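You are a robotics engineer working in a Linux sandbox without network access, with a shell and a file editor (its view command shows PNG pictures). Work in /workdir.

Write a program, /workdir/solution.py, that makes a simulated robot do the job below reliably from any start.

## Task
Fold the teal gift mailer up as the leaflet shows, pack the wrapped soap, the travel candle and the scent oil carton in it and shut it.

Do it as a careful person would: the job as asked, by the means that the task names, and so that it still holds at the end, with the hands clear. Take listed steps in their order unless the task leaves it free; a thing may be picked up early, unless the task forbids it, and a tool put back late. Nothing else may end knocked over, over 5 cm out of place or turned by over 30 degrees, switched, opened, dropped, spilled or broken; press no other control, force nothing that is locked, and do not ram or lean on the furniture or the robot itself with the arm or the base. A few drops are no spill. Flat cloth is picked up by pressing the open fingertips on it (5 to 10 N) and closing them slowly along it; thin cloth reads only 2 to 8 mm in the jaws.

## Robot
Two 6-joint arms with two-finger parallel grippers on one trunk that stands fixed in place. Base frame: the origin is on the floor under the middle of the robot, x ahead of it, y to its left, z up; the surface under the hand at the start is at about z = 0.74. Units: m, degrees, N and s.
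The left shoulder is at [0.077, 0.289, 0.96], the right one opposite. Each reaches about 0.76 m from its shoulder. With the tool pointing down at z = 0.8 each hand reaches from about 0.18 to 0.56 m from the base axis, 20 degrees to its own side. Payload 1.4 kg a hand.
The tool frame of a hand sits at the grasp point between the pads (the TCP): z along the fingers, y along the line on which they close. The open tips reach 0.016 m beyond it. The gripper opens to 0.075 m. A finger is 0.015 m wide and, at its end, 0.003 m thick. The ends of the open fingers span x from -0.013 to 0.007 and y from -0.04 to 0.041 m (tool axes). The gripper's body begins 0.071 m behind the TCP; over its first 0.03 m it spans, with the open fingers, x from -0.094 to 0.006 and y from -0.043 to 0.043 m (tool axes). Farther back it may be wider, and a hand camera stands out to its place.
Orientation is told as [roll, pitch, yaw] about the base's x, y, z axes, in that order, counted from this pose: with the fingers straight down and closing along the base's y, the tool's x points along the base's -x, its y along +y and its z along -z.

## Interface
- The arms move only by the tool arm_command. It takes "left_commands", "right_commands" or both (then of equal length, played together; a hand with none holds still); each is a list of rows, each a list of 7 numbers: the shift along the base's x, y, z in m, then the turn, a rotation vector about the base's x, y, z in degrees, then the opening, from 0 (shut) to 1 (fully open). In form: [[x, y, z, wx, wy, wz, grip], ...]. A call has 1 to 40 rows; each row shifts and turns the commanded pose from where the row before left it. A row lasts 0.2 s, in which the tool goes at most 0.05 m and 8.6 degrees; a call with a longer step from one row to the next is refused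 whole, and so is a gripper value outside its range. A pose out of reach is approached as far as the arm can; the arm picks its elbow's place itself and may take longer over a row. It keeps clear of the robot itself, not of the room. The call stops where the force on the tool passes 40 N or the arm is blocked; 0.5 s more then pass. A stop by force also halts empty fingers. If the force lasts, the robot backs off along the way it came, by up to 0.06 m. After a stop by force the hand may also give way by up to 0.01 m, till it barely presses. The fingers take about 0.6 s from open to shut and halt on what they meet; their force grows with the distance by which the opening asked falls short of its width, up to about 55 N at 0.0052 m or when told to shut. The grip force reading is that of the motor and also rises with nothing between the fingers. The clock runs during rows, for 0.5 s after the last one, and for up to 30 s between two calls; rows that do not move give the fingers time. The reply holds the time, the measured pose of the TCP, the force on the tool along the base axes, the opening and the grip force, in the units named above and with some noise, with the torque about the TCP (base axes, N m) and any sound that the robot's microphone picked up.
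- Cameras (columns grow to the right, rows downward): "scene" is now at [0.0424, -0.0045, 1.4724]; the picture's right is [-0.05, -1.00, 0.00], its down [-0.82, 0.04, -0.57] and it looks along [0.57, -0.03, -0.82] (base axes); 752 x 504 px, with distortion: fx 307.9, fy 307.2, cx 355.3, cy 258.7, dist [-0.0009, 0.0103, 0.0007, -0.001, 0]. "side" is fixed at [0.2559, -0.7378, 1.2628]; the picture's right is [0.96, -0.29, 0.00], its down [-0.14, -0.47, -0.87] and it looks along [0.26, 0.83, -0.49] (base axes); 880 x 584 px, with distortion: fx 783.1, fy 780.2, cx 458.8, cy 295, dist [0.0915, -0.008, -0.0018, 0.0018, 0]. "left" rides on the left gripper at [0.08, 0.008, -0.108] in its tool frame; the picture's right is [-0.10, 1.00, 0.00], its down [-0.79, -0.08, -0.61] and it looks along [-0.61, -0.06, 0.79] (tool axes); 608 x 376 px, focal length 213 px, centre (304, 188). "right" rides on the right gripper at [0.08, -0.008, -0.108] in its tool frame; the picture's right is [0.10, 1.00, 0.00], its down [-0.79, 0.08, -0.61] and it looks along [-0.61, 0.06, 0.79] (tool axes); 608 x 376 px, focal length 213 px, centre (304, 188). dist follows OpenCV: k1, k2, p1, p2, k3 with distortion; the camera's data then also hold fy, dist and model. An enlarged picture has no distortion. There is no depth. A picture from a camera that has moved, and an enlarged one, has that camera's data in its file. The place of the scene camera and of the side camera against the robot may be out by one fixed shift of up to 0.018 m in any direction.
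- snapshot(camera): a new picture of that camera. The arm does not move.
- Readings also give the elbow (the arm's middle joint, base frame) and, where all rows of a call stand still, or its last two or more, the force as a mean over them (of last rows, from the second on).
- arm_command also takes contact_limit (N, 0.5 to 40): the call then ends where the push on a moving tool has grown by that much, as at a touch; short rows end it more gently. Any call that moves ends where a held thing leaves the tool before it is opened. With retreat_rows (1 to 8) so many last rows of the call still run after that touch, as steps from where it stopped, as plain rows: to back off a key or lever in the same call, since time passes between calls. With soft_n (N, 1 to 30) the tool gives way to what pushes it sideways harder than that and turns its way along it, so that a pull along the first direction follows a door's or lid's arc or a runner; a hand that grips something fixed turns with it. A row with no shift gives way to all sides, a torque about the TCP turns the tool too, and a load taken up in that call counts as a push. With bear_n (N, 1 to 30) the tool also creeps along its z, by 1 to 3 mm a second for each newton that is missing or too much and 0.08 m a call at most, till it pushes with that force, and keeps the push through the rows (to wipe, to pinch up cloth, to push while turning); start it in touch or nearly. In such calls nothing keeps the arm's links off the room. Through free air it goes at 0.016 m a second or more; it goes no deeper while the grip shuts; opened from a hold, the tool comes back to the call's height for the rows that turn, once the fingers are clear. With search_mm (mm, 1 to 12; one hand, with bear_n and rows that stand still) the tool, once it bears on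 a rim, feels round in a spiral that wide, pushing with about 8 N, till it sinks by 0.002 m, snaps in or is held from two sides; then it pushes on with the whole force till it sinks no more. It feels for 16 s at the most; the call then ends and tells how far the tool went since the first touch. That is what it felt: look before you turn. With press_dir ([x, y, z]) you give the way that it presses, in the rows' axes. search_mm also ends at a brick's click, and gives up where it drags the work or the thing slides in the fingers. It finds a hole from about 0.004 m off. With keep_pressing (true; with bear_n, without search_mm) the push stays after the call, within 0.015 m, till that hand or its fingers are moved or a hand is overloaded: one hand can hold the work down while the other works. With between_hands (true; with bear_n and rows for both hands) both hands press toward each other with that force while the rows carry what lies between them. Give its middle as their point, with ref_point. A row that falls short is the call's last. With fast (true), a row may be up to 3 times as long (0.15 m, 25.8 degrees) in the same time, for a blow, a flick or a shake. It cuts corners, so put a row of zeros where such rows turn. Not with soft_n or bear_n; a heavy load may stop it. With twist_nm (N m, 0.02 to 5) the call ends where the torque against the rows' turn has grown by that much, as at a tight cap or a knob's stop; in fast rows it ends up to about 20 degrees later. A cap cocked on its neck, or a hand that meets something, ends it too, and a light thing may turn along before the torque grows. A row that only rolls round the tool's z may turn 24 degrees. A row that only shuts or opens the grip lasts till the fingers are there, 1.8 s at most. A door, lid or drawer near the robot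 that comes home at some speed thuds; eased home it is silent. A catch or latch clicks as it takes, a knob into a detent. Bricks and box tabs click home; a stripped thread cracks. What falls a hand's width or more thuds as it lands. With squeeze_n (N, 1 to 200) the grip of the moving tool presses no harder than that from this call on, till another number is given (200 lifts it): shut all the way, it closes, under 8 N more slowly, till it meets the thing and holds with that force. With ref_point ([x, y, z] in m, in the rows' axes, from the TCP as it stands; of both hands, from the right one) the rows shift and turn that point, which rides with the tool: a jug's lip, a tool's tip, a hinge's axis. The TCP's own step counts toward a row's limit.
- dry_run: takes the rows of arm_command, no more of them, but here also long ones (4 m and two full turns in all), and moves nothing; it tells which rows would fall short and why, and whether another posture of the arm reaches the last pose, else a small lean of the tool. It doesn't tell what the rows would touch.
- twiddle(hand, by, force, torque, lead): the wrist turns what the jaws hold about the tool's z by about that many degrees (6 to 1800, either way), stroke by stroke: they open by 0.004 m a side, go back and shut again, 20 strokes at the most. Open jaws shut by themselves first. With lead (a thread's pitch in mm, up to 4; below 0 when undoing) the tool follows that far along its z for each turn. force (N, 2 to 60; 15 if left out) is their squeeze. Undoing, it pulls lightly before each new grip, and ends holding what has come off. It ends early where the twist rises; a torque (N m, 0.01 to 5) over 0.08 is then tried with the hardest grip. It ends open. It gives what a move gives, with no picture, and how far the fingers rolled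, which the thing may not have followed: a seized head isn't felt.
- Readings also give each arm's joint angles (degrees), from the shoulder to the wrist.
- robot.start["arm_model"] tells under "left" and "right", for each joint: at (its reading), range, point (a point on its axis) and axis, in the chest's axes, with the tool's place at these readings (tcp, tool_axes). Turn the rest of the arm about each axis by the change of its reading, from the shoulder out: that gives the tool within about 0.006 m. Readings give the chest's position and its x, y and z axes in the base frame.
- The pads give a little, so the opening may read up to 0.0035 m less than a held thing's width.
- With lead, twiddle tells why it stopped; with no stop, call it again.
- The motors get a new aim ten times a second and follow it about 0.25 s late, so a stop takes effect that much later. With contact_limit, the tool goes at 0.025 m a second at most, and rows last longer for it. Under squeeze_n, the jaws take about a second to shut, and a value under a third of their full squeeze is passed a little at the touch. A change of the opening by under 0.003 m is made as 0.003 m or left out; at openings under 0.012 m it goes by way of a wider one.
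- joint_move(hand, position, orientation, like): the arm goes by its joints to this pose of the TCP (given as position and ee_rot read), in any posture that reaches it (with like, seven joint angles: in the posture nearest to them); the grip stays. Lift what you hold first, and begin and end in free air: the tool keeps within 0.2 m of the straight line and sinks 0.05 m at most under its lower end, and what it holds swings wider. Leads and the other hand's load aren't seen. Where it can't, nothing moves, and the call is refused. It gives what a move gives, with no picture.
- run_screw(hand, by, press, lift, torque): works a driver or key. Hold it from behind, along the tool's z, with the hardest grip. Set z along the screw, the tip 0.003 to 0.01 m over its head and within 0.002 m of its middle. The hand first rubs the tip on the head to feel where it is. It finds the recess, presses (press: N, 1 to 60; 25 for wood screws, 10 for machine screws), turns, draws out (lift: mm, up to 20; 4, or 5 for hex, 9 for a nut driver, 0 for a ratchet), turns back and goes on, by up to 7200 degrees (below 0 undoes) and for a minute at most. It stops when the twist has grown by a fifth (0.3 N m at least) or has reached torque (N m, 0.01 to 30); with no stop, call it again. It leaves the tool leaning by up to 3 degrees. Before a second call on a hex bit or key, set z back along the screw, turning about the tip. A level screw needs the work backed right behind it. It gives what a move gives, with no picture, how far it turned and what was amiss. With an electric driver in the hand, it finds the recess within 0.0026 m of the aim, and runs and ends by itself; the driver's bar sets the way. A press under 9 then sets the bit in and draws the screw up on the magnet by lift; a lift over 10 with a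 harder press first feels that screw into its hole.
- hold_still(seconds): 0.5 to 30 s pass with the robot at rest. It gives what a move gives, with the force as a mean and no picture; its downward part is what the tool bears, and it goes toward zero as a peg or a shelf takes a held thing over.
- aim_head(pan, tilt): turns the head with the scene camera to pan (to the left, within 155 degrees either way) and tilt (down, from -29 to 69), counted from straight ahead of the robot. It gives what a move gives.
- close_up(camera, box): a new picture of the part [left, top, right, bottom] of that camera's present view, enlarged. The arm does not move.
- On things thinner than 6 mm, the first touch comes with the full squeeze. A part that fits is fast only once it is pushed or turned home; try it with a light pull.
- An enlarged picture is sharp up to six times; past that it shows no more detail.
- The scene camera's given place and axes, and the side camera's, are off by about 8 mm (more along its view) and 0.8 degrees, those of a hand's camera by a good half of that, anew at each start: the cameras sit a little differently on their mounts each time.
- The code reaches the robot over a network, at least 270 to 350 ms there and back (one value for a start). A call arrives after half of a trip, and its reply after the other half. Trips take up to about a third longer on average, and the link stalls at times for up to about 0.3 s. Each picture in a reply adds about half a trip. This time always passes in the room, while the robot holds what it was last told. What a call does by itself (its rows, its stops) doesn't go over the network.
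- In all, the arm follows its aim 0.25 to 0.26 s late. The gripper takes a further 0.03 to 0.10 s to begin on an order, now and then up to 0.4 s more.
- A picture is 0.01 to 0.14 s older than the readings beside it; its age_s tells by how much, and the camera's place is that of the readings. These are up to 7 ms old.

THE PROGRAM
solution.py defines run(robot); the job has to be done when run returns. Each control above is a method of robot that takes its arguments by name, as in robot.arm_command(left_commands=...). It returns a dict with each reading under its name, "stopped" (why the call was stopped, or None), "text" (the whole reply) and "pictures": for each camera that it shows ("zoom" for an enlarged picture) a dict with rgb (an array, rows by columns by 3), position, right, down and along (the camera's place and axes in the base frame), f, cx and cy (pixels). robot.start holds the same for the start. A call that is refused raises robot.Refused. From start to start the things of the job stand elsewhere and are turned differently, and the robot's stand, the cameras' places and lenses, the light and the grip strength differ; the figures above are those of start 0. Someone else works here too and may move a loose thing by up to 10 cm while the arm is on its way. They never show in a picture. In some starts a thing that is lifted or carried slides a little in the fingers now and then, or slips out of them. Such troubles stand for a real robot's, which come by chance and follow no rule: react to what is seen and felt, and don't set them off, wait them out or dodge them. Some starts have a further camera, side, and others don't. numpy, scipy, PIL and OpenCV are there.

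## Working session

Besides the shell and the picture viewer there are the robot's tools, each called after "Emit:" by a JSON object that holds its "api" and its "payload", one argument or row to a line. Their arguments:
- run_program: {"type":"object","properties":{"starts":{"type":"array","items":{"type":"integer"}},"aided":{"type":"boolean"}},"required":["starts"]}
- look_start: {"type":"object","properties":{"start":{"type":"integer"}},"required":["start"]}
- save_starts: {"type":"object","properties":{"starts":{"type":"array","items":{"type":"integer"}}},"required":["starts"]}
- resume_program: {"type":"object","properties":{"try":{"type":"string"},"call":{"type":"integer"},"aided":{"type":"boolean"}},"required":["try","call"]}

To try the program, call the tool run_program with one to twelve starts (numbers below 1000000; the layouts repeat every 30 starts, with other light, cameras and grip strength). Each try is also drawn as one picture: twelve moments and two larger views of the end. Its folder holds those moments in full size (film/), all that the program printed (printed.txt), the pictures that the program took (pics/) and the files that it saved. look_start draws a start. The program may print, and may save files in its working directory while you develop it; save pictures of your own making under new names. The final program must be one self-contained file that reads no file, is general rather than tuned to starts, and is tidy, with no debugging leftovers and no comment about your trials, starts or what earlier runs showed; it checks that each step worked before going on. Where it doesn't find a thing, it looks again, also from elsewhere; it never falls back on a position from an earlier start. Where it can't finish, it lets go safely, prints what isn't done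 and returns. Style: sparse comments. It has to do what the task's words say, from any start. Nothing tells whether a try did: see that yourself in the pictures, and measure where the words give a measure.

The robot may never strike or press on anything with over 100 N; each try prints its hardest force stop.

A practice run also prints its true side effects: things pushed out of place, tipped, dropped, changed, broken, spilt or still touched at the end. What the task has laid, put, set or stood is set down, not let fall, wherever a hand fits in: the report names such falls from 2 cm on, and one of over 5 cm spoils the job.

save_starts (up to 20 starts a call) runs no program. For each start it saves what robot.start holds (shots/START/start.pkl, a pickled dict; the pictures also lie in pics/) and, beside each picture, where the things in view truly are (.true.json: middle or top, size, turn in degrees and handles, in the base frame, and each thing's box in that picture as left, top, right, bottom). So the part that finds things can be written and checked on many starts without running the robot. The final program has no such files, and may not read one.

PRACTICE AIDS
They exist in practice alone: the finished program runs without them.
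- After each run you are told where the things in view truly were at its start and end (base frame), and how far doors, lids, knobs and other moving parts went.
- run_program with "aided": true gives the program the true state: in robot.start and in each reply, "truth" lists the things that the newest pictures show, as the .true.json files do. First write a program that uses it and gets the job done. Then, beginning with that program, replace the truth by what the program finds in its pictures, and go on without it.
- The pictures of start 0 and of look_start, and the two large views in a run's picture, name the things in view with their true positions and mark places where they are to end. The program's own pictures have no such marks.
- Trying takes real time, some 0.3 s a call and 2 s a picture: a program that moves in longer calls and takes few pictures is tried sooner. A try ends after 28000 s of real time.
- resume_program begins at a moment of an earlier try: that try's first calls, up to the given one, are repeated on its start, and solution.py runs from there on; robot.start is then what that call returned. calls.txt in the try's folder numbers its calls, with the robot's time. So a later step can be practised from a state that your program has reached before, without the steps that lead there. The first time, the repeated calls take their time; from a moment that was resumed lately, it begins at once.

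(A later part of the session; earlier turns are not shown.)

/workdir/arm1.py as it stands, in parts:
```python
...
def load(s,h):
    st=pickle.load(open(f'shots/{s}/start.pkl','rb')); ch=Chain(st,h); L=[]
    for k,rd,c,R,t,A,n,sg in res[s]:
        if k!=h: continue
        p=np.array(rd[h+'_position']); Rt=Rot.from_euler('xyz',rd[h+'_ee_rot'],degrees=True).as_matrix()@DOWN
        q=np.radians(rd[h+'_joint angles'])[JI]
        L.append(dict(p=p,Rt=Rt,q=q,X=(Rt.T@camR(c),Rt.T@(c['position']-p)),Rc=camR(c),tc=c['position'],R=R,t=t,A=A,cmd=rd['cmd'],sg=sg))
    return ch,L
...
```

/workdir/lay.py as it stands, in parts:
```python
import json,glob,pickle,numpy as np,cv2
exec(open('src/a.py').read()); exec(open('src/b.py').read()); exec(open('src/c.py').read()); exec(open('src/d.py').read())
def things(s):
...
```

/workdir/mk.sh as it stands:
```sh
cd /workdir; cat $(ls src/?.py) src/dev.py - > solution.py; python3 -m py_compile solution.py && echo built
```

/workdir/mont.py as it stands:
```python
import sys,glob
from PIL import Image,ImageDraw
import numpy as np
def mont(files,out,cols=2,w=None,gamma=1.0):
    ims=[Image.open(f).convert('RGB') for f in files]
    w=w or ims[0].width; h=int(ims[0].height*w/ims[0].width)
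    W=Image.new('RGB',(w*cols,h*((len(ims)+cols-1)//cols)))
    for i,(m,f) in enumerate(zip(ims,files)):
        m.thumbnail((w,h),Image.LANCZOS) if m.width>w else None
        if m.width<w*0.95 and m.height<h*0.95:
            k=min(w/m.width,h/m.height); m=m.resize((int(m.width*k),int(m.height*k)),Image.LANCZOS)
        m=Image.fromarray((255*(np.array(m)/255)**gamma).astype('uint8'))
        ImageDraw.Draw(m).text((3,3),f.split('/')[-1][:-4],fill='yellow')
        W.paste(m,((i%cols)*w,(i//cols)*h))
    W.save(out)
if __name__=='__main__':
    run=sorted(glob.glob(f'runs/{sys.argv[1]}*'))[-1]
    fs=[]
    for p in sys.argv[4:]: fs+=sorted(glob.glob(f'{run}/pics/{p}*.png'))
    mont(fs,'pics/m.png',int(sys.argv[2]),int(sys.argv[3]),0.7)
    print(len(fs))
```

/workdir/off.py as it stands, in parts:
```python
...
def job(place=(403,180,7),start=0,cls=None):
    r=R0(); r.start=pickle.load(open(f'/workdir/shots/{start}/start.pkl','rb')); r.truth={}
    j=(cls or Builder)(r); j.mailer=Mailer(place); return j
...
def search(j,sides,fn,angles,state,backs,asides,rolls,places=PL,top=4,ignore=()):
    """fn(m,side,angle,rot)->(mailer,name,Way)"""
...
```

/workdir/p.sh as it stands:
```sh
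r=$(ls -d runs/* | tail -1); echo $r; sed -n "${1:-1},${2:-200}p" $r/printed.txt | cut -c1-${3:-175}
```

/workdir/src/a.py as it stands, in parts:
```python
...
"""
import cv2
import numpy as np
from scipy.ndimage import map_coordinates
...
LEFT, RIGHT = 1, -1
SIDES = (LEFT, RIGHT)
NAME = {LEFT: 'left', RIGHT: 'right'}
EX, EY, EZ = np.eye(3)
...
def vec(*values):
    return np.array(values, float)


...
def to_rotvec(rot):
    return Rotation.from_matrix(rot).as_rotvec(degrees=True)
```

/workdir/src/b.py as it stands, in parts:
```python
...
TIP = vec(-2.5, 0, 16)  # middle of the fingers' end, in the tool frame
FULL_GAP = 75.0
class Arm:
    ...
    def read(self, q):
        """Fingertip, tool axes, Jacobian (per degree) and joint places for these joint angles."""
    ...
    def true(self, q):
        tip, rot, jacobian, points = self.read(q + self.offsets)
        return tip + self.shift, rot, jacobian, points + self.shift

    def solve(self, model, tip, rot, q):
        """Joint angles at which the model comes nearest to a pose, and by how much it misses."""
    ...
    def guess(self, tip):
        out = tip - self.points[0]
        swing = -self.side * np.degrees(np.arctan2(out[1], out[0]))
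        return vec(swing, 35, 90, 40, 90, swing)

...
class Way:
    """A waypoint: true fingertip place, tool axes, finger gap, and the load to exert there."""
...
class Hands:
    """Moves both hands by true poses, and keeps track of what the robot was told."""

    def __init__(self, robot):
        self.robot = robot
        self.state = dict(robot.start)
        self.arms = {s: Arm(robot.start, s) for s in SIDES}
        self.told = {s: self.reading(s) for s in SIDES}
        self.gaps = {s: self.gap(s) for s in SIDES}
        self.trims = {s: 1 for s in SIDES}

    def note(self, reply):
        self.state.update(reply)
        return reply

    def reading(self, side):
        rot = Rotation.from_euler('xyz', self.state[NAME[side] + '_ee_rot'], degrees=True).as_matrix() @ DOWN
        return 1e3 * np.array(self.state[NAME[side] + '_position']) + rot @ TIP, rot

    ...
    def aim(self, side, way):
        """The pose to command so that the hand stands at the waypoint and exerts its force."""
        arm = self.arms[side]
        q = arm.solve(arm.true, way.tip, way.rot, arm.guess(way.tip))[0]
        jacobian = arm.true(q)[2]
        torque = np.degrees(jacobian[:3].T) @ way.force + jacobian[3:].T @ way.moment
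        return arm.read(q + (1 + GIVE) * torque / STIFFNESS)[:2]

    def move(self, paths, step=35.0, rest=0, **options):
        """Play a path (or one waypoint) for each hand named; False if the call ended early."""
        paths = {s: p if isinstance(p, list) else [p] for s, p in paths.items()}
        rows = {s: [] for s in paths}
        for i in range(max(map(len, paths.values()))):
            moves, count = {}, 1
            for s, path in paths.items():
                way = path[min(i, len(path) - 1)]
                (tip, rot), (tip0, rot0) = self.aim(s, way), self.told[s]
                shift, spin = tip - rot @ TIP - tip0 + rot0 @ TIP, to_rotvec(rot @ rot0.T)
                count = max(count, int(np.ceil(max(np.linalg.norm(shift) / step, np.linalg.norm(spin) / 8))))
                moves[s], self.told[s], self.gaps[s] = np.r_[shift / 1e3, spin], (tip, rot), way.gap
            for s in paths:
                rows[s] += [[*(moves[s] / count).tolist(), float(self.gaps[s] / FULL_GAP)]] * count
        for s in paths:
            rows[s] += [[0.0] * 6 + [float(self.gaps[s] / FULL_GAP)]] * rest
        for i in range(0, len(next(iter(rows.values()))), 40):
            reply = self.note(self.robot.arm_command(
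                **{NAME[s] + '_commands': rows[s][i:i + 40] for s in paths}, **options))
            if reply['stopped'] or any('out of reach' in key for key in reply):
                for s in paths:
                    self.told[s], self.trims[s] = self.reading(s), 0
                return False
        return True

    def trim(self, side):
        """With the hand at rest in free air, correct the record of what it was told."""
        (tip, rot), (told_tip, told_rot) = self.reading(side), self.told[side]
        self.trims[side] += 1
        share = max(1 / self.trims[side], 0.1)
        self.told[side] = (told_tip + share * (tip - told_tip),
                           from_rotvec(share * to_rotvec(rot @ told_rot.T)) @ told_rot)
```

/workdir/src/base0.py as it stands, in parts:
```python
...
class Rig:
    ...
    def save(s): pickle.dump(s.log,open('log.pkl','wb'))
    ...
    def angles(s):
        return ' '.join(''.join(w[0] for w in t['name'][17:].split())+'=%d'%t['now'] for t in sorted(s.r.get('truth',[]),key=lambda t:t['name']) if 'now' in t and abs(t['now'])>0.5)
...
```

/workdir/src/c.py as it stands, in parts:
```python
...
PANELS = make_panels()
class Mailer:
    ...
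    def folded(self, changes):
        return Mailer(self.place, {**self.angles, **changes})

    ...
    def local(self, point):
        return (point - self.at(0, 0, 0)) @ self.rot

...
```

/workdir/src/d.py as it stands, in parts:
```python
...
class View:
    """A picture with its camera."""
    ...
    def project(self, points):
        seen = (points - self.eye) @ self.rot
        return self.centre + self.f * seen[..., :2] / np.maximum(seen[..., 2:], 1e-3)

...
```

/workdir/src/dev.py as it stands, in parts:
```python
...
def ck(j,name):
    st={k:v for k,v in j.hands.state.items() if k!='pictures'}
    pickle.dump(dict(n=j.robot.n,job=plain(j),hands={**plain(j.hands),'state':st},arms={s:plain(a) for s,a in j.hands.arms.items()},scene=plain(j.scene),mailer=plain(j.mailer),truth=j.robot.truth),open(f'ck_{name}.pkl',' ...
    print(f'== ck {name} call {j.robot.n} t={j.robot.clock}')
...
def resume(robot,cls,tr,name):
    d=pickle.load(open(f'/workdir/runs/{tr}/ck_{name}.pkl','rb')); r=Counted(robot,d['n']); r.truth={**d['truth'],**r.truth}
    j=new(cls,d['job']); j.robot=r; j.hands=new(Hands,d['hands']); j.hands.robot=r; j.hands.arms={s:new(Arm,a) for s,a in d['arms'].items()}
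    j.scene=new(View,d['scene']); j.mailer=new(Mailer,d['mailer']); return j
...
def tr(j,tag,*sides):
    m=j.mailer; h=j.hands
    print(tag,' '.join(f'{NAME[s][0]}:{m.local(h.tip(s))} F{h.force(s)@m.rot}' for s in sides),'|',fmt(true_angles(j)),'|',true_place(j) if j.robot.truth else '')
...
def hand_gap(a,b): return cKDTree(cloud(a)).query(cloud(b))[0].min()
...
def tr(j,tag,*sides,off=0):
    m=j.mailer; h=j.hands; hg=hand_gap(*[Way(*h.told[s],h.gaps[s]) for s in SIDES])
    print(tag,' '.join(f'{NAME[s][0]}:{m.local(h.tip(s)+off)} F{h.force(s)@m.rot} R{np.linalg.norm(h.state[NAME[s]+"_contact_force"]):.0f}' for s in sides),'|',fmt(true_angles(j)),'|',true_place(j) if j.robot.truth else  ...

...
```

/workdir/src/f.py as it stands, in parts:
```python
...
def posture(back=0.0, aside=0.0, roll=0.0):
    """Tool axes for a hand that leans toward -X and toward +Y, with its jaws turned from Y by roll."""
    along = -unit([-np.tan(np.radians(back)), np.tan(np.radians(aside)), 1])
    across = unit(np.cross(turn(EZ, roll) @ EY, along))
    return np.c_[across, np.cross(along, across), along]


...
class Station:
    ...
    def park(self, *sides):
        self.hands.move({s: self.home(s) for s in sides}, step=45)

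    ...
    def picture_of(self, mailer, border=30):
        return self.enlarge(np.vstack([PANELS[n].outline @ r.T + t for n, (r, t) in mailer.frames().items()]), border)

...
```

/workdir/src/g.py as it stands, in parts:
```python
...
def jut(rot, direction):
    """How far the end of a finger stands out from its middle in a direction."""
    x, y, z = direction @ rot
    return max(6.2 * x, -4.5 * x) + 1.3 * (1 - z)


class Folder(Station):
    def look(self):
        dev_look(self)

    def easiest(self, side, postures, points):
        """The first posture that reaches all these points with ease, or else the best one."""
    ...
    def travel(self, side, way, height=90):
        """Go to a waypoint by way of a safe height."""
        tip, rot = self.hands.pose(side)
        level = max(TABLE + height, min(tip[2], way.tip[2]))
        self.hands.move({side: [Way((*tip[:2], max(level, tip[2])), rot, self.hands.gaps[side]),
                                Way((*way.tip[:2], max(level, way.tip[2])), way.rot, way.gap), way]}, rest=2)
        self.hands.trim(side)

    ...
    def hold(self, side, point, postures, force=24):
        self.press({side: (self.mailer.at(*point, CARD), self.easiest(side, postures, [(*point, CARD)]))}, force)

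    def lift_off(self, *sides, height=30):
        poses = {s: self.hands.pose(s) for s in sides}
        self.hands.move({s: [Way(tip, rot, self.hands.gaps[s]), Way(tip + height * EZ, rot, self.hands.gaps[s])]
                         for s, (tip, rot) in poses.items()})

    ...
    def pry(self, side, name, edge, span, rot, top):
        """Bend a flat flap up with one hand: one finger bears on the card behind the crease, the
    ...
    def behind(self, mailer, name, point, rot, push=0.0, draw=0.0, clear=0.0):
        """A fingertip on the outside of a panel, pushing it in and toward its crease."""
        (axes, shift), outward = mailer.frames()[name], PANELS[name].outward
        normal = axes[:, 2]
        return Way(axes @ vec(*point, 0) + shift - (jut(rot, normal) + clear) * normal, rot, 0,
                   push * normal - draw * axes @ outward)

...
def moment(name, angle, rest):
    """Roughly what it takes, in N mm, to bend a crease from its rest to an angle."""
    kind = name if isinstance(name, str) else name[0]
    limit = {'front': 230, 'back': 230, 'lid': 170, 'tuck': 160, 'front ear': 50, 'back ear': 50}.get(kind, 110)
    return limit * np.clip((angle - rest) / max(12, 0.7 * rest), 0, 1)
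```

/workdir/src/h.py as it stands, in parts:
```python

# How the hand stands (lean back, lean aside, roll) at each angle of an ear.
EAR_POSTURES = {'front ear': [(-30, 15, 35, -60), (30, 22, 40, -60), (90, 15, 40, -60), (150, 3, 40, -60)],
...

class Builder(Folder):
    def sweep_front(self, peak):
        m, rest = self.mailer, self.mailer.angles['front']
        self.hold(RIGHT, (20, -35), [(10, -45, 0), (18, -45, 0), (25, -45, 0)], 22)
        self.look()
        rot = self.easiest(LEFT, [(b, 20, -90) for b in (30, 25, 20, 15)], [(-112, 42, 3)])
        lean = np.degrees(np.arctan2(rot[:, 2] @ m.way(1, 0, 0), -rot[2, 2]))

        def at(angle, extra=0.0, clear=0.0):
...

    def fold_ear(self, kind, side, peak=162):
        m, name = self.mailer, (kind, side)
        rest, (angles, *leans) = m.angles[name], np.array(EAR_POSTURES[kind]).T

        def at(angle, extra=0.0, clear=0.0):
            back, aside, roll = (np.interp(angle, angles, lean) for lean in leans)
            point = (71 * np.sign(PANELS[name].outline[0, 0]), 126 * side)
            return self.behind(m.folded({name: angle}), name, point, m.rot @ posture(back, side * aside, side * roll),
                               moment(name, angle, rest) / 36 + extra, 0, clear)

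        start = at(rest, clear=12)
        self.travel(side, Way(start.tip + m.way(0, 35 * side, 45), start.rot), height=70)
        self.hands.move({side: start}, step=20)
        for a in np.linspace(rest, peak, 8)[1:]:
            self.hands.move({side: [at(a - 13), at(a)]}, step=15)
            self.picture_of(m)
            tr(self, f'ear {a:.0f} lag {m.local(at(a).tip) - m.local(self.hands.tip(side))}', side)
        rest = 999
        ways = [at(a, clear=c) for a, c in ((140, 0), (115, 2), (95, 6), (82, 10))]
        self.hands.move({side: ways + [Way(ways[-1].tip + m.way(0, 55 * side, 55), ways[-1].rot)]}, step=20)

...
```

```bash
cd /workdir && python3 - <<'E'
import re
b=open('src/b.py').read()
old=b[b.index('    def move(self, paths'):b.index('    def trim(self')]
new='''    def move(self, paths, step=35.0, rest=0, **options):
        """Play a path (or one waypoint) for each hand named; False if the call ended early."""
        paths = {s: p if isinstance(p, list) else [p] for s, p in paths.items()}
        rows, legs = {s: [] for s in paths}, []
        for i in range(max(map(len, paths.values()))):
            moves, count = {}, 1
            for s, path in paths.items():
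                way = path[min(i, len(path) - 1)]
                (tip, rot), (tip0, rot0) = self.aim(s, way), self.told[s]
                shift, spin = tip - rot @ TIP - tip0 + rot0 @ TIP, to_rotvec(rot @ rot0.T)
                count = max(count, int(np.ceil(max(np.linalg.norm(shift) / step, np.linalg.norm(spin) / 8))))
                moves[s], self.told[s], self.gaps[s] = np.r_[shift / 1e3, spin], (tip, rot), way.gap
            for s in paths:
                rows[s] += [[*(moves[s] / count).tolist(), float(self.gaps[s] / FULL_GAP)]] * count
            legs += [i] * count
        for s in paths:
            rows[s] += [[0.0] * 6 + [float(self.gaps[s] / FULL_GAP)]] * rest
        legs += legs[-1:] * rest
        for i in range(0, len(legs), 40):
            reply = self.note(self.robot.arm_command(
                **{NAME[s] + '_commands': rows[s][i:i + 40] for s in paths}, **options))
            if reply['stopped'] or any('out of reach' in key for key in reply):
                for s in paths:
                    self.told[s], self.trims[s] = self.reading(s), 0
                slipped = re.search(r'row (\\d+).*left the tool', reply['stopped'] or '')
                if slipped and not self.carrying:
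                    leg = legs[min(i + int(slipped[1]), len(legs)) - 1]
                    return self.move({s: p[leg:] or p[-1:] for s, p in paths.items()}, step, rest, **options)
                return False
        return True

'''
b=b.replace(old,new).replace("        self.trims = {s: 1 for s in SIDES}\n","        self.trims = {s: 1 for s in SIDES}\n").replace('''keeps track of what the robot was told."""
''','''keeps track of what the robot was told."""

    carrying = False
''')
open('src/b.py','w').write(b)
a=open('src/a.py').read().replace('import cv2\n','import re\n\nimport cv2\n'); open('src/a.py','w').write(a)

h=open('src/h.py').read()
h=h.replace(h[h.index('# How the hand stands'):h.index('class Builder')],'''# How the hand stands (lean back, lean aside, roll) at each angle of an ear, stroke by stroke.
FRONT_STROKE = [(-30, 15, 35, -60), (30, 22, 40, -60), (90, 15, 40, -60), (150, 3, 40, -60)]
FIRST_BACK_STROKE = [(-20, 12, 45, 0), (50, 20, 45, 0), (90, 20, 45, 8)]
LAST_BACK_STROKE = [(90, 35, 42, -90), (125, 32, 35, -90)]


''')
h=h[:h.index('    def fold_ear(self')]+'''    def stroke_ear(self, name, stroke, peak):
        m, side = self.mailer, name[1]
        rest, (angles, *leans) = m.angles[name], np.array(stroke).T

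        def at(angle, rest, clear=0.0):
            back, aside, roll = (np.interp(angle, angles, lean) for lean in leans)
            point = (71 * np.sign(PANELS[name].outline[0, 0]), 126 * side)
            return self.behind(m.folded({name: angle}), name, point, m.rot @ posture(back, side * aside, side * roll),
                               moment(name, angle, rest) / 36, 0, clear)

        start, after = at(min(rest, 75) - 8, rest, clear=10), max(rest, 0.6 * (peak - 16))
        self.travel(side, Way(start.tip + m.way(0, 45 * side, 45), start.rot), height=70)
        self.hands.move({side: [start] + [at(a, rest) for a in np.arange(peak, rest - 8, -12)[::-1]]}, step=15, rest=1)
        tr(self, f'ear {peak:.0f}', side)
        ways = [at(after + k * (peak - after), after, c) for k, c in ((0.7, 0), (0.4, 2), (0.1, 6), (-0.1, 10))]
        self.hands.move({side: ways + [Way(ways[-1].tip + m.way(0, 55 * side, 55), ways[-1].rot)]}, step=20)
        m.angles[name] = after

    def fold_ears(self, side):
        self.hold(-side, (0, -125 * side), [(b, -a * side, 90 * side) for b, a in ((15, 25), (20, 40))], 20)
        self.look()
        self.stroke_ear(('back ear', side), FIRST_BACK_STROKE, 86)
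        self.stroke_ear(('front ear', side), FRONT_STROKE, 162)
        self.stroke_ear(('back ear', side), LAST_BACK_STROKE, 162)
        self.lift_off(-side)

    def pry_side(self, side):
        rot = self.easiest(side, [(b, 0, 0) for b in (20, 27, 34)], [(-12, 180 * side, 3)])
        self.pry(side, ('inner', side), (-12, 208.8 * side), 59, rot, 36)

    def hold_by_ears(self, side):
        """Two fingertips on the edges of the ears draw both walls upright and hold the mailer down."""
        m = self.mailer
        rot = self.easiest(side, [(0, a * side, -90 * side) for a in (20, 30, 40)], [(0, 90 * side, 50)])

        def at(height, gap, force=0.0):
            return Way(m.at(0, 89.8 * side, height), rot, gap, -force * EZ)

        self.travel(side, at(75, 64), height=110)
        self.hands.move({side: [at(55, 64), at(54, 64, 8)]}, step=8, rest=1)
        self.picture_of(m); tr(self, 'on ears', side)
        self.hands.move({side: [at(52, 54, 9), at(50, 44, 10), at(48, 38, 16)]}, rest=3)
        self.picture_of(m); tr(self, 'drawn', side)

    def roll_side(self, side):
        m, hands = self.mailer, self.hands
        outer, top, inner = ((name, side) for name in ('outer', 'top', 'inner'))
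        first = m.angles[top] + m.angles[inner]
        upright = m.rot @ posture(27)

        def raised(angle):
            """The angle is that of the inner wall against the table; the outer wall takes the first 90 degrees."""
            wall = np.clip(angle - first, 0, 90)
            strip = np.interp(angle - wall, (first, 70), (m.angles[top], 17))
            shape = m.folded({outer: wall, top: strip, inner: angle - wall - strip})
            rot = m.rot @ posture(27, side * np.interp(angle, (40, 100, 170), (45, 25, 0)))
            way = self.behind(shape, inner, (0, 193 * side), rot, np.interp(angle, (100, 120), (1.4, 2.8)))
            way.gap = np.interp(angle, (120, 170), (0, 1)) * (
                94.6 + np.interp(angle, (180, 205), (9, 0)) - side * m.local(way.tip)[1])
            way.tip += side * way.gap / 2 * rot[:, 1]
            return way

        def astride(gap, height, down, asked=None):
            return Way(m.at(0, side * (94.6 - gap / 2), height), upright, gap if asked is None else asked,
                       m.way(0, -2 * side, -down))

        start = Way(m.at(0, 215 * side, jut(raised(first).rot, -EZ) + 2), raised(first).rot)
        self.travel(side, start)
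        hands.move({side: Way(start.tip - m.way(0, 18 * side, 0), start.rot)}, step=10)
        hands.move({side: [raised(a) for a in np.linspace(first + 8, 205, 20)]}, step=15)
        self.picture_of(m); tr(self, f'rolled gap {hands.gap(side):.0f}', *SIDES)
        for gap, height, down in ((35, 38, 5), (26, 30, 7), (19, 22, 9), (13, 16, 11)):
            hands.move({side: astride(gap, height, down)}, step=6)
            self.picture_of(m); tr(self, f'gap {gap} z {height}: {hands.gap(side):.1f}', *SIDES)
        hands.move({side: astride(9, 12, 18, 0)}, squeeze_n=12, rest=6)
        self.picture_of(m); tr(self, f'pinched gap {hands.gap(side):.1f}', *SIDES)
        hands.move({side: astride(9, 12, 18, 0)}, squeeze_n=30, rest=4)
        self.picture_of(m); tr(self, f'pinched gap {hands.gap(side):.1f}', *SIDES)
        ck(self, 'pinched')
        hands.move({side: [astride(*step) for step in ((19, 22, 0), (26, 30, 0), (40, 42, 0), (52, 60, 0), (60, 90, 0))]},
                   step=10, squeeze_n=200)
'''
open('src/h.py','w').write(h)
E
sh mk.sh <<'E'
def run(robot):
    j=resume(robot,Builder,'035_start0','walls'); h=j.hands; m=j.mailer
    for s in SIDES:
        j.fold_ears(s); j.park(*SIDES); j.look()
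    ck(j,'ears')
    for k in range(3):
        j.pry_side(RIGHT); j.park(RIGHT); j.look()
        if m.angles['inner',RIGHT]>12: break
    else: return
    ck(j,'priedR')
    j.hold_by_ears(LEFT); j.look(); ck(j,'held')
    j.roll_side(RIGHT); j.lift_off(LEFT,height=50); j.park(*SIDES); j.look(); ck(j,'sideR')
E
```

```text
built
```

Emit:
{"api": "resume_program", "payload": {
  "try": "035_start0",
  "call": 109,
  "aided": true
}}

```text
start 0: the program ran to its end; ended at 470 s after 79 calls; force stops 0; side effects: none; picture: runs/037_start0/film.png
truly, at the start (base frame, m): teal gift mailer middle [0.413, 0.13, 0.741], turned -81.0 degrees; wrapped soap middle [0.474, -0.154, 0.759], turned 101.0 degrees; teal gift mailer inside top [0.417, 0.131, 0.743], turned -81.0 degrees; travel candle middle [0.385, -0.163, 0.761], turned 98.0 degrees; scent oil carton middle [0.302, -0.182, 0.761], turned 93.0 degrees; teal gift mailer front wall middle [0.332, 0.117, 0.741], turned to 0.0 degrees (shut 90.0, open 0.0); teal gift mailer left front ear middle [0.316, 0.23, 0.741], turned to -0.0 degrees (shut 90.0, open 0.0); teal gift mailer right front ear middle [0.351, 0.005, 0.741], turned to -0.0 degrees (shut 90.0, open 0.0); teal gift mailer left outer wall middle [0.394, 0.249, 0.741], turned to -0.0 degrees (shut 90.0, open 0.0); teal gift mailer right outer wall middle [0.431, 0.01, 0.741], turned to -0.0 degrees (shut 90.0, open 0.0); teal gift mailer left wall top middle [0.389, 0.28, 0.741], turned to 0.0 degrees (shut 90.0, open 0.0); gift goods board middle [0.385, -0.167, 0.744], turned 98.0 degrees; teal gift mailer back wall middle [0.493, 0.143, 0.741], turned to -0.0 degrees (shut 90.0, open 0.0); teal gift mailer right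 wall top middle [0.436, -0.02, 0.741], turned to 0.0 degrees (shut 90.0, open 0.0); teal gift mailer left inner wall middle [0.385, 0.31, 0.741], turned to 0.0 degrees (shut 90.0, open 0.0); teal gift mailer left back ear middle [0.474, 0.254, 0.741], turned to 0.0 degrees (shut 90.0, open 0.0)
truly, at the end (base frame, m): teal gift mailer middle [0.396, 0.178, 0.741], turned -87.0 degrees; wrapped soap middle [0.474, -0.154, 0.759], turned 101.0 degrees; teal gift mailer inside top [0.4, 0.178, 0.743], turned -87.0 degrees; travel candle middle [0.385, -0.163, 0.761], turned 98.0 degrees; scent oil carton middle [0.302, -0.182, 0.761], turned 93.0 degrees; teal gift mailer left inner wall middle [0.386, 0.36, 0.743], turned to 0.3 degrees (shut 90.0, open 0.0); teal gift mailer left front ear middle [0.355, 0.272, 0.771], turned to 75.2 degrees (shut 90.0, open 0.0); teal gift mailer left lid wing middle [0.46, 0.283, 0.849], turned to 8.3 degrees (shut 90.0, open 0.0); teal gift mailer left wall top middle [0.388, 0.33, 0.742], turned to 0.4 degrees (shut 90.0, open 0.0); teal gift mailer left outer wall middle [0.39, 0.299, 0.742], turned to 0.5 degrees (shut 90.0, open 0.0); teal gift mailer left back ear middle [0.426, 0.271, 0.771], turned to 86.7 degrees (shut 90.0, open 0.0); teal gift mailer tuck flap middle [0.481, 0.182, 0.923], turned to -0.0 degrees (shut 90.0, open 0.0); teal gift mailer front wall middle [0.338, 0.175, 0.768], turned to 80.9 degrees (shut 90.0, open 0.0); teal gift mailer lid middle [0.468, 0.182, 0.847], turned to -0.5 degrees (shut 90.0, open 0.0); gift goods board middle [0.385, -0.167, 0.744], turned 98.0 degrees; teal gift mailer back wall middle [0.454, 0.181, 0.769], turned to 80.7 degrees (shut 90.0, open 0.0)
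truly, parts that move: teal gift mailer front wall turns from 90 (shut) to 0 (open) degrees: 0 at the start, 0 to 148.3 on the way, 80.9 at the end; teal gift mailer left front ear turns from 90 (shut) to 0 (open) degrees: -0 at the start, -31 to 171.9 on the way, 75.2 at the end; teal gift mailer right front ear turns from 90 (shut) to 0 (open) degrees: -0 at the start, -31 to 160.3 on the way, 84 at the end; teal gift mailer left outer wall turns from 90 (shut) to 0 (open) degrees: -0 at the start, -0.3 to 1.3 on the way, 0.5 at the end; teal gift mailer right outer wall turns from 90 (shut) to 0 (open) degrees: -0 at the start, -0.1 to 90.5 on the way, 51.9 at the end; teal gift mailer left wall top turns from 90 (shut) to 0 (open) degrees: 0 at the start, 0 to 0.4 on the way, 0.4 at the end; teal gift mailer back wall turns from 90 (shut) to 0 (open) degrees: -0 at the start, -0 to 148.1 on the way, 80.7 at the end; teal gift mailer right wall top turns from 90 (shut) to 0 (open) degrees: 0 at the start, -0.1 to 57.9 on the way, 31.5 at the end
0, 20, -90) 39.6
on ears l:[ 1.1 90.  55.8] F[ 0.2 -0.4 -9.2] R10 | front=74 back=84 Lfrea=89 Lbaea=85 Lwi=11 Rfrea=84 Rbaea=86 Rin=22 | [402. 161.   5.] 
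drawn l:[ 1.7 91.9 49.1] F[  0.   -0.5 -16.9] R17 | front=82 back=88 Lfrea=89 Lbaea=85 Lwi=11 Rfrea=84 Rbaea=86 Rin=22 | [401. 161.   5.] 
look 166 [410.5 182.1   5.7] 0.5 173 | front=82 back=88 Lfrea=89 Lbaea=85 Lwi=11 Rfrea=84 Rbaea=86 Rin=22 | [ 9.5 21.1  0.7]
== ck held call 166 t=423.4
  ! 169 arm_command None ['the left forearm leant on something, up to 6 N: ']
rolled gap 40 l:[  2.7 104.8  46.1] F[ -0.3  -2.2 -15.9] R15 r:[  4.9 -86.   55.4] F[ 0.6  0.4 -4.1] R4 | front=82 back=88 Lfrea=68 Lbaea=60 Lwi=8 Rfrea=90 Rbaea=90 Rou=90 Rto=20 Rin=101 Rwi=-2 | [401. 161.   5.] 
gap 35 z 38: 34.8 l:[  2.7 104.9  46.1] F[ -0.3  -2.2 -15.9] R16 r:[ -0.2 -75.9  33.5] F[ 0.1  1.5 -3.5] R4 | front=82 back=88 Lfrea=68 Lbaea=59 Lwi=8 Rfrea=90 Rbaea=90 Rou=90 Rto=18 Rin=122 Rwi=-2 | [401. 161.   5.] 
gap 26 z 30: 25.2 l:[  2.8 104.8  46.2] F[ -0.3  -2.3 -16. ] R15 r:[ -1.7 -80.7  23.4] F[-0.2  1.3 -4.9] R5 | front=82 back=88 Lfrea=68 Lbaea=60 Lwi=8 Rfrea=90 Rbaea=90 Rou=90 Rto=19 Rin=137 Rwi=-2 | [401. 161.   5.] 
  ! 175 arm_command stopped in row 3 (right hand): the held thing left the tool; the commanded pose is now the measured one []
gap 19 z 22: 18.5 l:[  6.5 106.2  49.6] F[ -0.1  -2.7 -17.9] R2 r:[ -7.9 -84.    7.7] F[-0.5  0.5 -4.8] R7 | front=82 back=88 Lfrea=71 Lbaea=69 Lwi=8 Rfrea=90 Rbaea=90 Rou=90 Rto=43 Rin=126 Rwi=-2 | [402. 161.   5.] 
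  ! 178 arm_command stopped in row 3 (right hand): the held thing left the tool; the commanded pose is now the measured one []
gap 13 z 16: 13.3 l:[  6.6 106.6  50. ] F[ -0.   -2.7 -18.2] R1 r:[ -7.8 -85.3   8.1] F[ 0.1  0.9 -9. ] R9 | front=82 back=88 Lfrea=71 Lbaea=70 Lwi=8 Rfrea=90 Rbaea=90 Rou=90 Rto=52 Rin=122 Rwi=-2 | [402. 162.   4.] 
pinched gap 12.2 l:[  6.5 106.6  50. ] F[ -0.   -2.7 -18.2] R1 r:[ -7.4 -84.9   9. ] F[  0.5   1.2 -17.7] R18 | front=82 back=88 Lfrea=71 Lbaea=70 Lwi=8 Rfrea=90 Rbaea=90 Rou=90 Rto=54 Rin=122 Rwi=-2 | [402. 162.   4.] 
pinched gap 9.6 l:[  6.5 106.6  50. ] F[ -0.   -2.7 -18.2] R1 r:[ -7.5 -85.9   9.2] F[  0.6   1.2 -17.7] R18 | front=82 back=88 Lfrea=71 Lbaea=70 Lwi=8 Rfrea=90 Rbaea=90 Rou=90 Rto=58 Rin=121 Rwi=-2 | [402. 162.   4.] 
== ck pinched call 184 t=458.5
look 188 [405.4 198.4   3.8] 0.5 183 | front=81 back=81 Lfrea=75 Lbaea=87 Lwi=8 Rfrea=84 Rbaea=86 Rou=52 Rto=32 Rin=74 | [ 9.4 20.4  0.8]
== ck sideR call 188 t=469.1
```

```bash
cd /workdir && sh p.sh 1 30 200; ls runs/037_start0/pics | grep png | tr '\n' ' '; sed -n 165,172p runs/037_start0/calls.txt | cut -c1-200
```

```text
runs/037_start0
   posture -1 (15, -25, 90) 67.7
look 112 [409.8 187.6   7. ] 0.4 163 | front=80 back=85 Lfrea=-17 Lbaea=-11 Lwi=12 Rfrea=-17 Rbaea=-11 | [ 9.8 20.6  1. ]
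ear 86 l:[20.5 92.5 20.3] F[-0.1 -0.1  0.7] R2 | front=80 back=85 Lfrea=-17 Lbaea=94 Lwi=12 Rfrea=-17 Rbaea=-11 | [400. 167.   6.] 
ear 162 l:[-45.2  54.6  17.1] F[-0.8  1.1  2.9] R1 | front=75 back=85 Lfrea=172 Lbaea=47 Lwi=12 Rfrea=-17 Rbaea=-11 | [400. 167.   6.] 
ear 162 l:[49.4 53.9 23.6] F[-0.8  0.5  2.1] R1 | front=75 back=73 Lfrea=90 Lbaea=166 Lwi=12 Rfrea=-17 Rbaea=-11 | [400. 167.   6.] 
look 124 [409.7 187.6   7. ] 0.6 214 | front=75 back=73 Lfrea=90 Lbaea=86 Lwi=12 Rfrea=-17 Rbaea=-11 | [ 9.7 20.6  1. ]
   posture 1 (15, 25, -90) 33.2
look 127 [409.8 187.7   7. ] 0.5 185 | front=75 back=73 Lfrea=90 Lbaea=86 Lwi=12 Rfrea=-17 Rbaea=-11 | [ 9.8 20.7  1. ]
ear 86 r:[ 24.5 -95.   26.6] F[-0.2  1.  -0.3] R1 | front=75 back=73 Lfrea=90 Lbaea=86 Lwi=12 Rfrea=-17 Rbaea=86 | [400. 167.   6.] 
ear 162 r:[-43.5 -59.2  22.3] F[-0.8  1.7 -1.9] R2 | front=74 back=73 Lfrea=90 Lbaea=86 Lwi=12 Rfrea=160 Rbaea=43 | [400. 167.   6.] 
ear 162 r:[ 50.5 -56.8  25.3] F[ 1.   0.5 -0.8] R4 | front=74 back=72 Lfrea=90 Lbaea=86 Lwi=12 Rfrea=84 Rbaea=165 | [400. 167.   6.] 
look 139 [409.8 187.7   7. ] 0.6 191 | front=74 back=72 Lfrea=90 Lbaea=86 Lwi=12 Rfrea=84 Rbaea=86 | [ 9.8 20.7  1. ]
== ck ears call 139 t=346.6
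   posture -1 (20, 0, 0) 41.2
pinched r:[ -12.4 -183.2    0.9] F[ -1.   -2.7 -25.8] R26 | front=74 back=72 Lfrea=90 Lbaea=86 Lwi=12 Rfrea=84 Rbaea=86 | [401. 166.   6.] 
rocked r:[ -11.1 -157.3   10.4] F[ -0.1  -3.4 -18.6] R21 | front=74 back=72 Lfrea=90 Lbaea=86 Lwi=12 Rfrea=108 Rbaea=86 | [402. 164.   6.] 
look 146 [411.5 184.2   6. ] 0.6 188 | front=74 back=79 Lfrea=90 Lbaea=86 Lwi=12 Rfrea=84 Rbaea=86 | [ 9.5 21.2  1. ]
   posture -1 (20, 0, 0) 40.4
pinched r:[ -14.2 -183.1    0.9] F[ -0.7  -2.7 -26.2] R26 | front=74 back=79 Lfrea=90 Lbaea=86 Lwi=12 Rfrea=84 Rbaea=86 | [402. 163.   5.] 
rocked r:[ -12.9 -174.5   25.5] F[  0.4  -2.3 -20.5] R23 | front=74 back=79 Lfrea=90 Lbaea=86 Lwi=12 Rfrea=100 Rbaea=86 Rto=6 Rin=35 | [402. 163.   5.] 
look 153 [411.4 183.2   5.8] 0.6 187 | front=74 back=81 Lfrea=90 Lbaea=86 Lwi=12 Rfrea=84 Rbaea=86 Rin=12 | [ 9.4 21.2  0.8]
   posture -1 (20, 0, 0) 39.9
pinched r:[ -11.3 -181.6    0.9] F[ -0.8  -2.6 -25.8] R27 | front=74 back=81 Lfrea=90 Lbaea=86 Lwi=12 Rfrea=84 Rbaea=86 Rin=12 | [402. 161.   5.] 
rocked r:[ -10.  -174.1   24.8] F[  0.1  -2.1 -20.1] R24 | front=74 back=80 Lfrea=90 Lbaea=86 Lwi=12 Rfrea=99 Rbaea=86 Rto=2 Rin=50 | [402. 162.   5.] 
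look 160 [411.1 182.    5.6] 0.5 181 | front=74 back=82 Lfrea=90 Lbaea=86 Lwi=12 Rfrea=84 Rbaea=86 Rin=22 | [ 9.1 21.   0.6]
== ck priedR call 160 t=413.8
   posture 1 (0, 20, -90) 39.6
on ears l:[ 1.1 90.  55.8] F[ 0.2 -0.4 -9.2] R10 | front=74 back=84 Lfrea=89 Lbaea=85 Lwi=11 Rfrea=84 Rbaea=86 Rin=22 | [402. 161.   5.] 
drawn l:[ 1.7 91.9 49.1] F[  0.   -0.5 -16.9] R17 | front=82 back=88 Lfrea=89 Lbaea=85 Lwi=11 Rfrea=84 Rbaea=86 Rin=22 | [401. 161.   5.] 
look 166 [410.5 182.1   5.7] 0.5 173 | front=82 back=88 Lfrea=89 Lbaea=85 Lwi=11 Rfrea=84 Rbaea=86 Rin=22 | [ 9.5 21.1  0.7]
142_zoom.png 146_zoom.png 160_zoom.png 164_zoom.png 178_zoom.png 186_zoom.png 194_zoom.png 202_zoom.png 205_zoom.png 207_zoom.png 208_zoom.png 213_zoom.png 215_zoom.png 217_zoom.png 220_zoom.png 223_zoom.png 226_zoom.png 228_zoom.png 232_zoom.png 165 423.8 s close_up
166 424.3 s close_up
167 429.2 s arm_command
168 430.5 s arm_command
169 437.6 s arm_command
170 437.9 s close_up
171 440.0 s arm_command
172 440.4 s close_up
```

View /workdir/runs/037_start0/film.png

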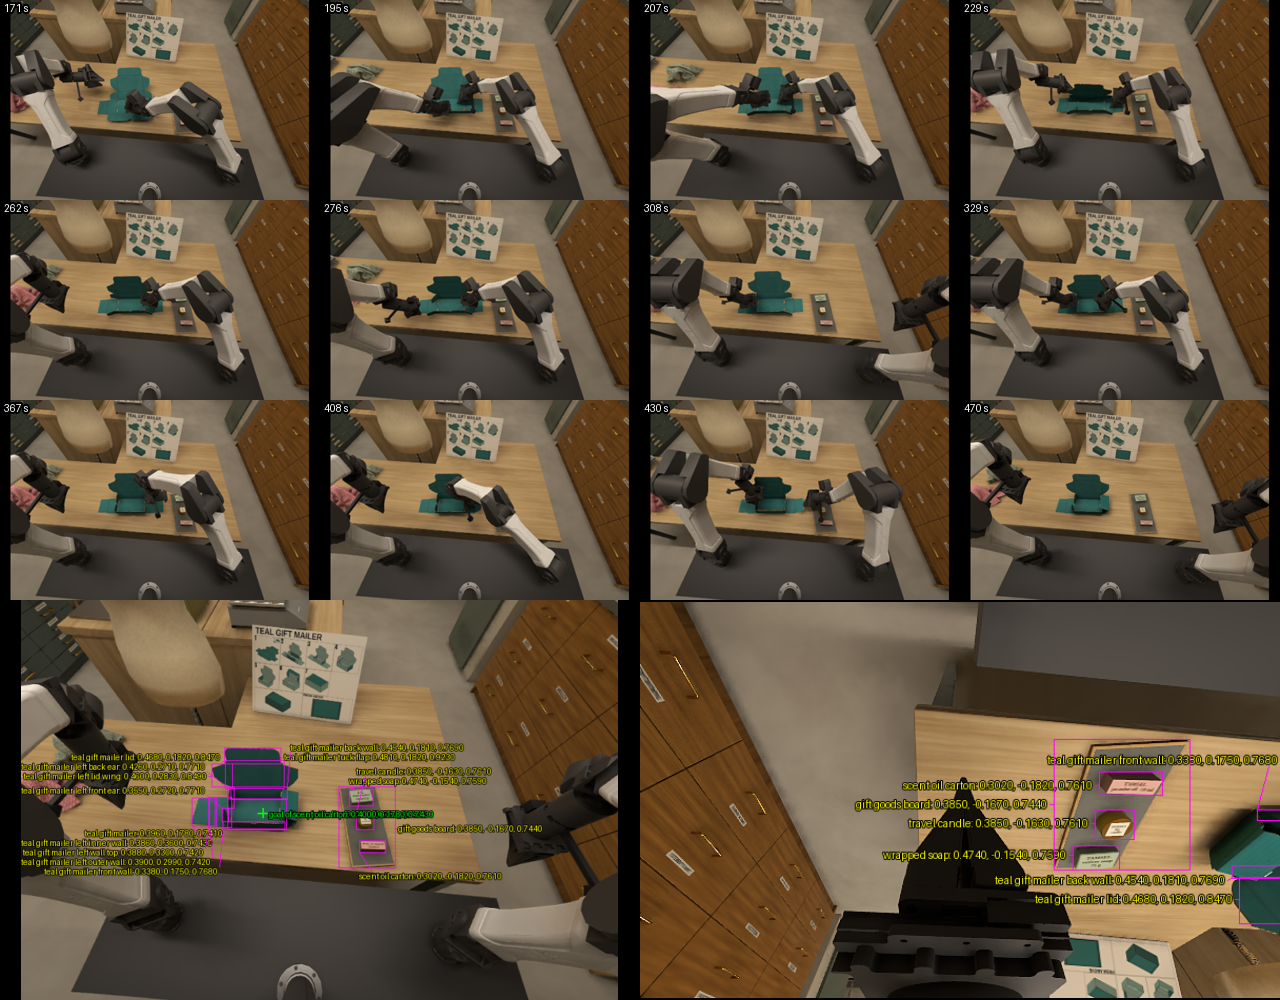

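```bash
cd /workdir && python3 mont.py 037 3 600 205_ 207_ 213_ 217_ 228_ 232_
```

```text
6
```

View /workdir/pics/m.png

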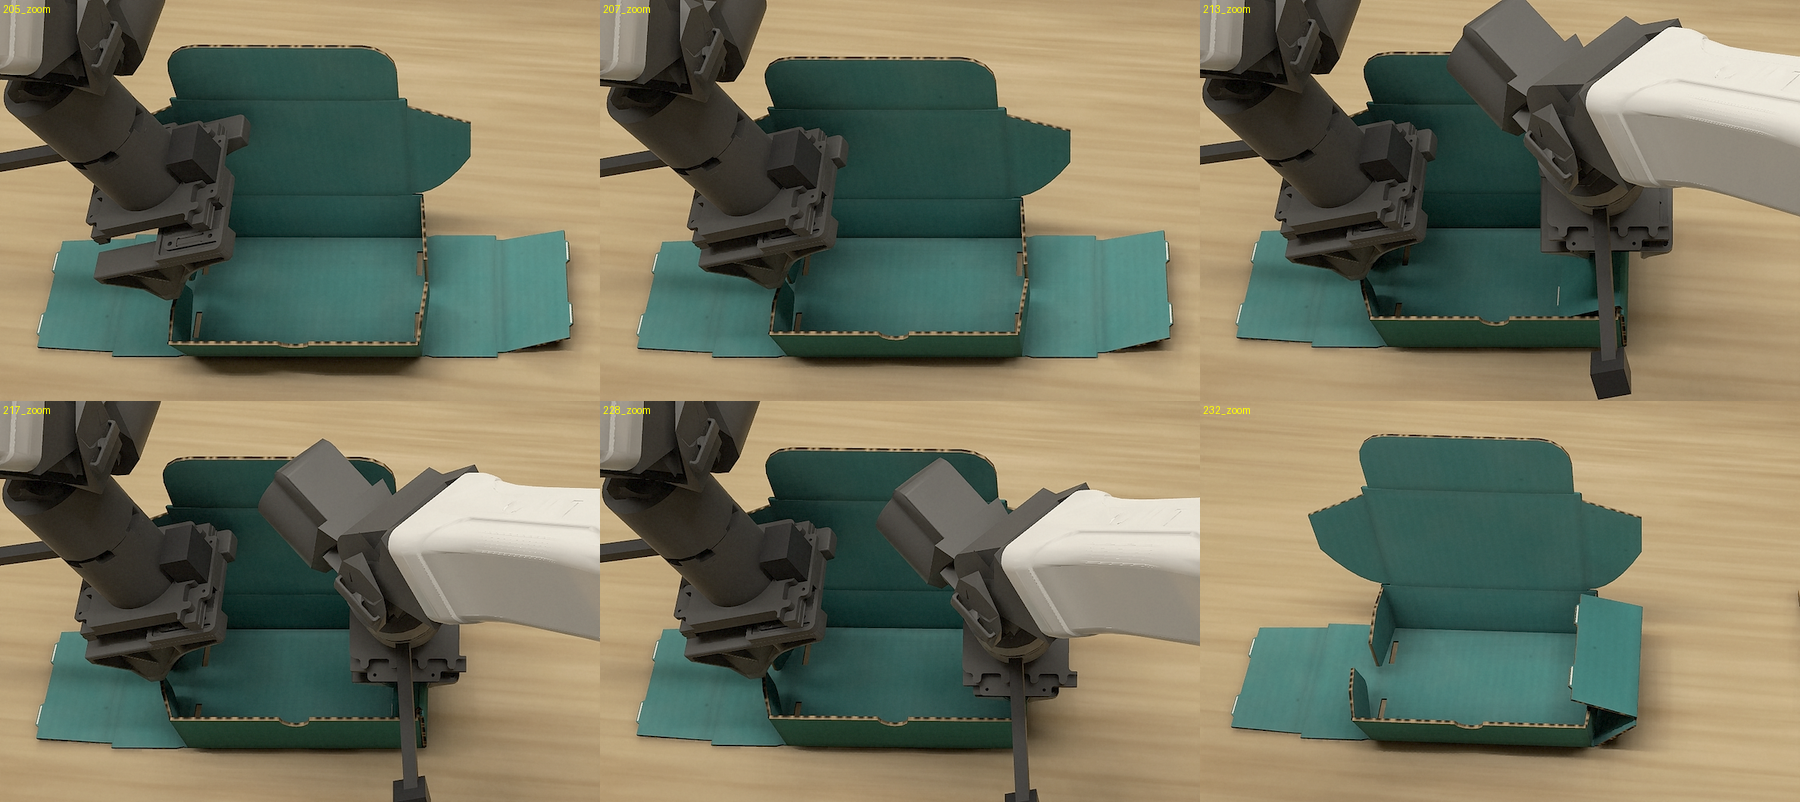

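```bash
cd /workdir && cat >> src/dev.py <<'E'
def skeleton(j,s,w):
    a=j.hands.arms[s]; q=a.solve(a.true,w.tip,w.rot,a.guess(w.tip))[0]; P=a.true(q)[3]
    pts=[P[2],P[3],P[4],P[5],w.tip+w.rot@vec(-42,0,-115)]
    return np.vstack([np.linspace(p,r,12) for p,r in zip(pts,pts[1:])])
def arm_gap(j,wl,wr):
    A,B=skeleton(j,LEFT,wl),skeleton(j,RIGHT,wr); D=np.linalg.norm(A[:,None]-B[None],axis=2); i,k=np.unravel_index(D.argmin(),D.shape)
    return round(D.min()),round(i/12,1),round(k/12,1),round(hand_gap(wl,wr))
E
python3 - <<'E'
from off import *
j=job((410,182,6)); m=j.mailer
a=j.hands.arms[LEFT]; print(a.points, a.tcp, a.axes)
side=RIGHT
outer, top, inner = ((name, side) for name in ('outer', 'top', 'inner')); first=22
def raised(angle,back=27):
    wall = np.clip(angle - first, 0, 90)
    strip = np.interp(angle - wall, (first, 70), (0, 17))
    shape = m.folded({outer: wall, top: strip, inner: angle - wall - strip})
    rot = m.rot @ posture(back, side * np.interp(angle, (40, 100, 170), (45, 25, 0)))
    way = j.behind(shape, inner, (0, 193 * side), rot, np.interp(angle, (100, 120), (1.4, 2.8)))
    way.gap = np.interp(angle, (120, 170), (0, 1)) * (94.6 + np.interp(angle, (180, 205), (9, 0)) - side * m.local(way.tip)[1])
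    way.tip += side * way.gap / 2 * rot[:, 1]
    return way
for name,wl in (('ears20',Way(m.at(0,90,48),m.rot@posture(0,20,-90),38)),('ears35',Way(m.at(0,90,48),m.rot@posture(0,35,-90),38)),('base',Way(m.at(5,55,3),m.rot@posture(27,10,0)))):
    print(name,[arm_gap(j,wl,raised(a)) for a in (100,130,150,170,185,205)])
E
```

```text
[[  60.1  300.1  919. ]
 [  77.1  289.5  959.9]
 [ 142.8  248.8 1212.3]
 [ 356.5  116.2 1193.6]
 [ 390.9   95.  1120. ]
 [ 357.7  115.7 1084.3]] [315.2 115.2 952.8] [array([ 0.,  0., -1.]), array([0.5, 0.8, 0. ]), array([0.5, 0.8, 0. ]), array([0.5, 0.8, 0. ]), array([ 0.8, -0.5,  0. ]), array([-0.,  0.,  1.])]
ears20 [(240, np.float64(3.9), np.float64(3.9), 124), (194, np.float64(3.9), np.float64(3.9), 80), (180, np.float64(3.9), np.float64(3.9), 69), (168, np.float64(1.4), np.float64(1.9), 58), (164, np.float64(2.9), np.float64(1.9), 57), (157, np.float64(3.3), np.float64(1.9), 59)]
ears35 [(272, np.float64(3.9), np.float64(3.9), 150), (226, np.float64(3.9), np.float64(3.9), 106), (212, np.float64(3.9), np.float64(3.9), 95), (202, np.float64(3.9), np.float64(1.9), 85), (196, np.float64(3.9), np.float64(1.9), 84), (188, np.float64(3.9), np.float64(1.9), 86)]
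base [(222, np.float64(1.9), np.float64(3.9), 125), (175, np.float64(1.9), np.float64(3.9), 94), (162, np.float64(1.9), np.float64(3.9), 79), (143, np.float64(1.7), np.float64(1.9), 62), (138, np.float64(1.8), np.float64(1.9), 59), (131, np.float64(1.8), np.float64(1.9), 59)]
```

```bash
cd /workdir && ls runs/037_start0/film; python3 - <<'E'
from off import *
import json
from PIL import Image
st=pickle.load(open('shots/0/start.pkl','rb')); j=job()
ims=[]
for cam in ('side','scene'):
    p=st['pictures'][cam]; v=View(p); im=cv2.resize(p['rgb'],None,fx=2,fy=2,interpolation=cv2.INTER_CUBIC)
    im=(255*(im/255)**0.6).astype('uint8')
    for s in SIDES:
        a=j.hands.arms[s]; P=a.points+vec(9.5,20.8,0)*0; pts=np.vstack([P[2:],a.tcp+a.tool@vec(-42,0,-100)])
        px=(v.project(pts)*2).astype(int)
        for k,(u,w) in enumerate(zip(px,px[1:])): cv2.line(im,tuple(u),tuple(w),(255,255,0),1)
        for k,u in enumerate(px):
            cv2.circle(im,tuple(u),int(2*v.f*40/((pts[k]-v.eye)@v.rot[:,2])),(255,0,0),1)
    ims.append(im)
Image.fromarray(ims[0]).save('pics/a.png'); Image.fromarray(ims[1]).save('pics/b.png')
E
```

```text
00_171s.png
01_195s.png
02_207s.png
03_229s.png
04_262s.png
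05_276s.png
06_308s.png
07_329s.png
08_367s.png
09_408s.png
10_430s.png
11_470s.png
```

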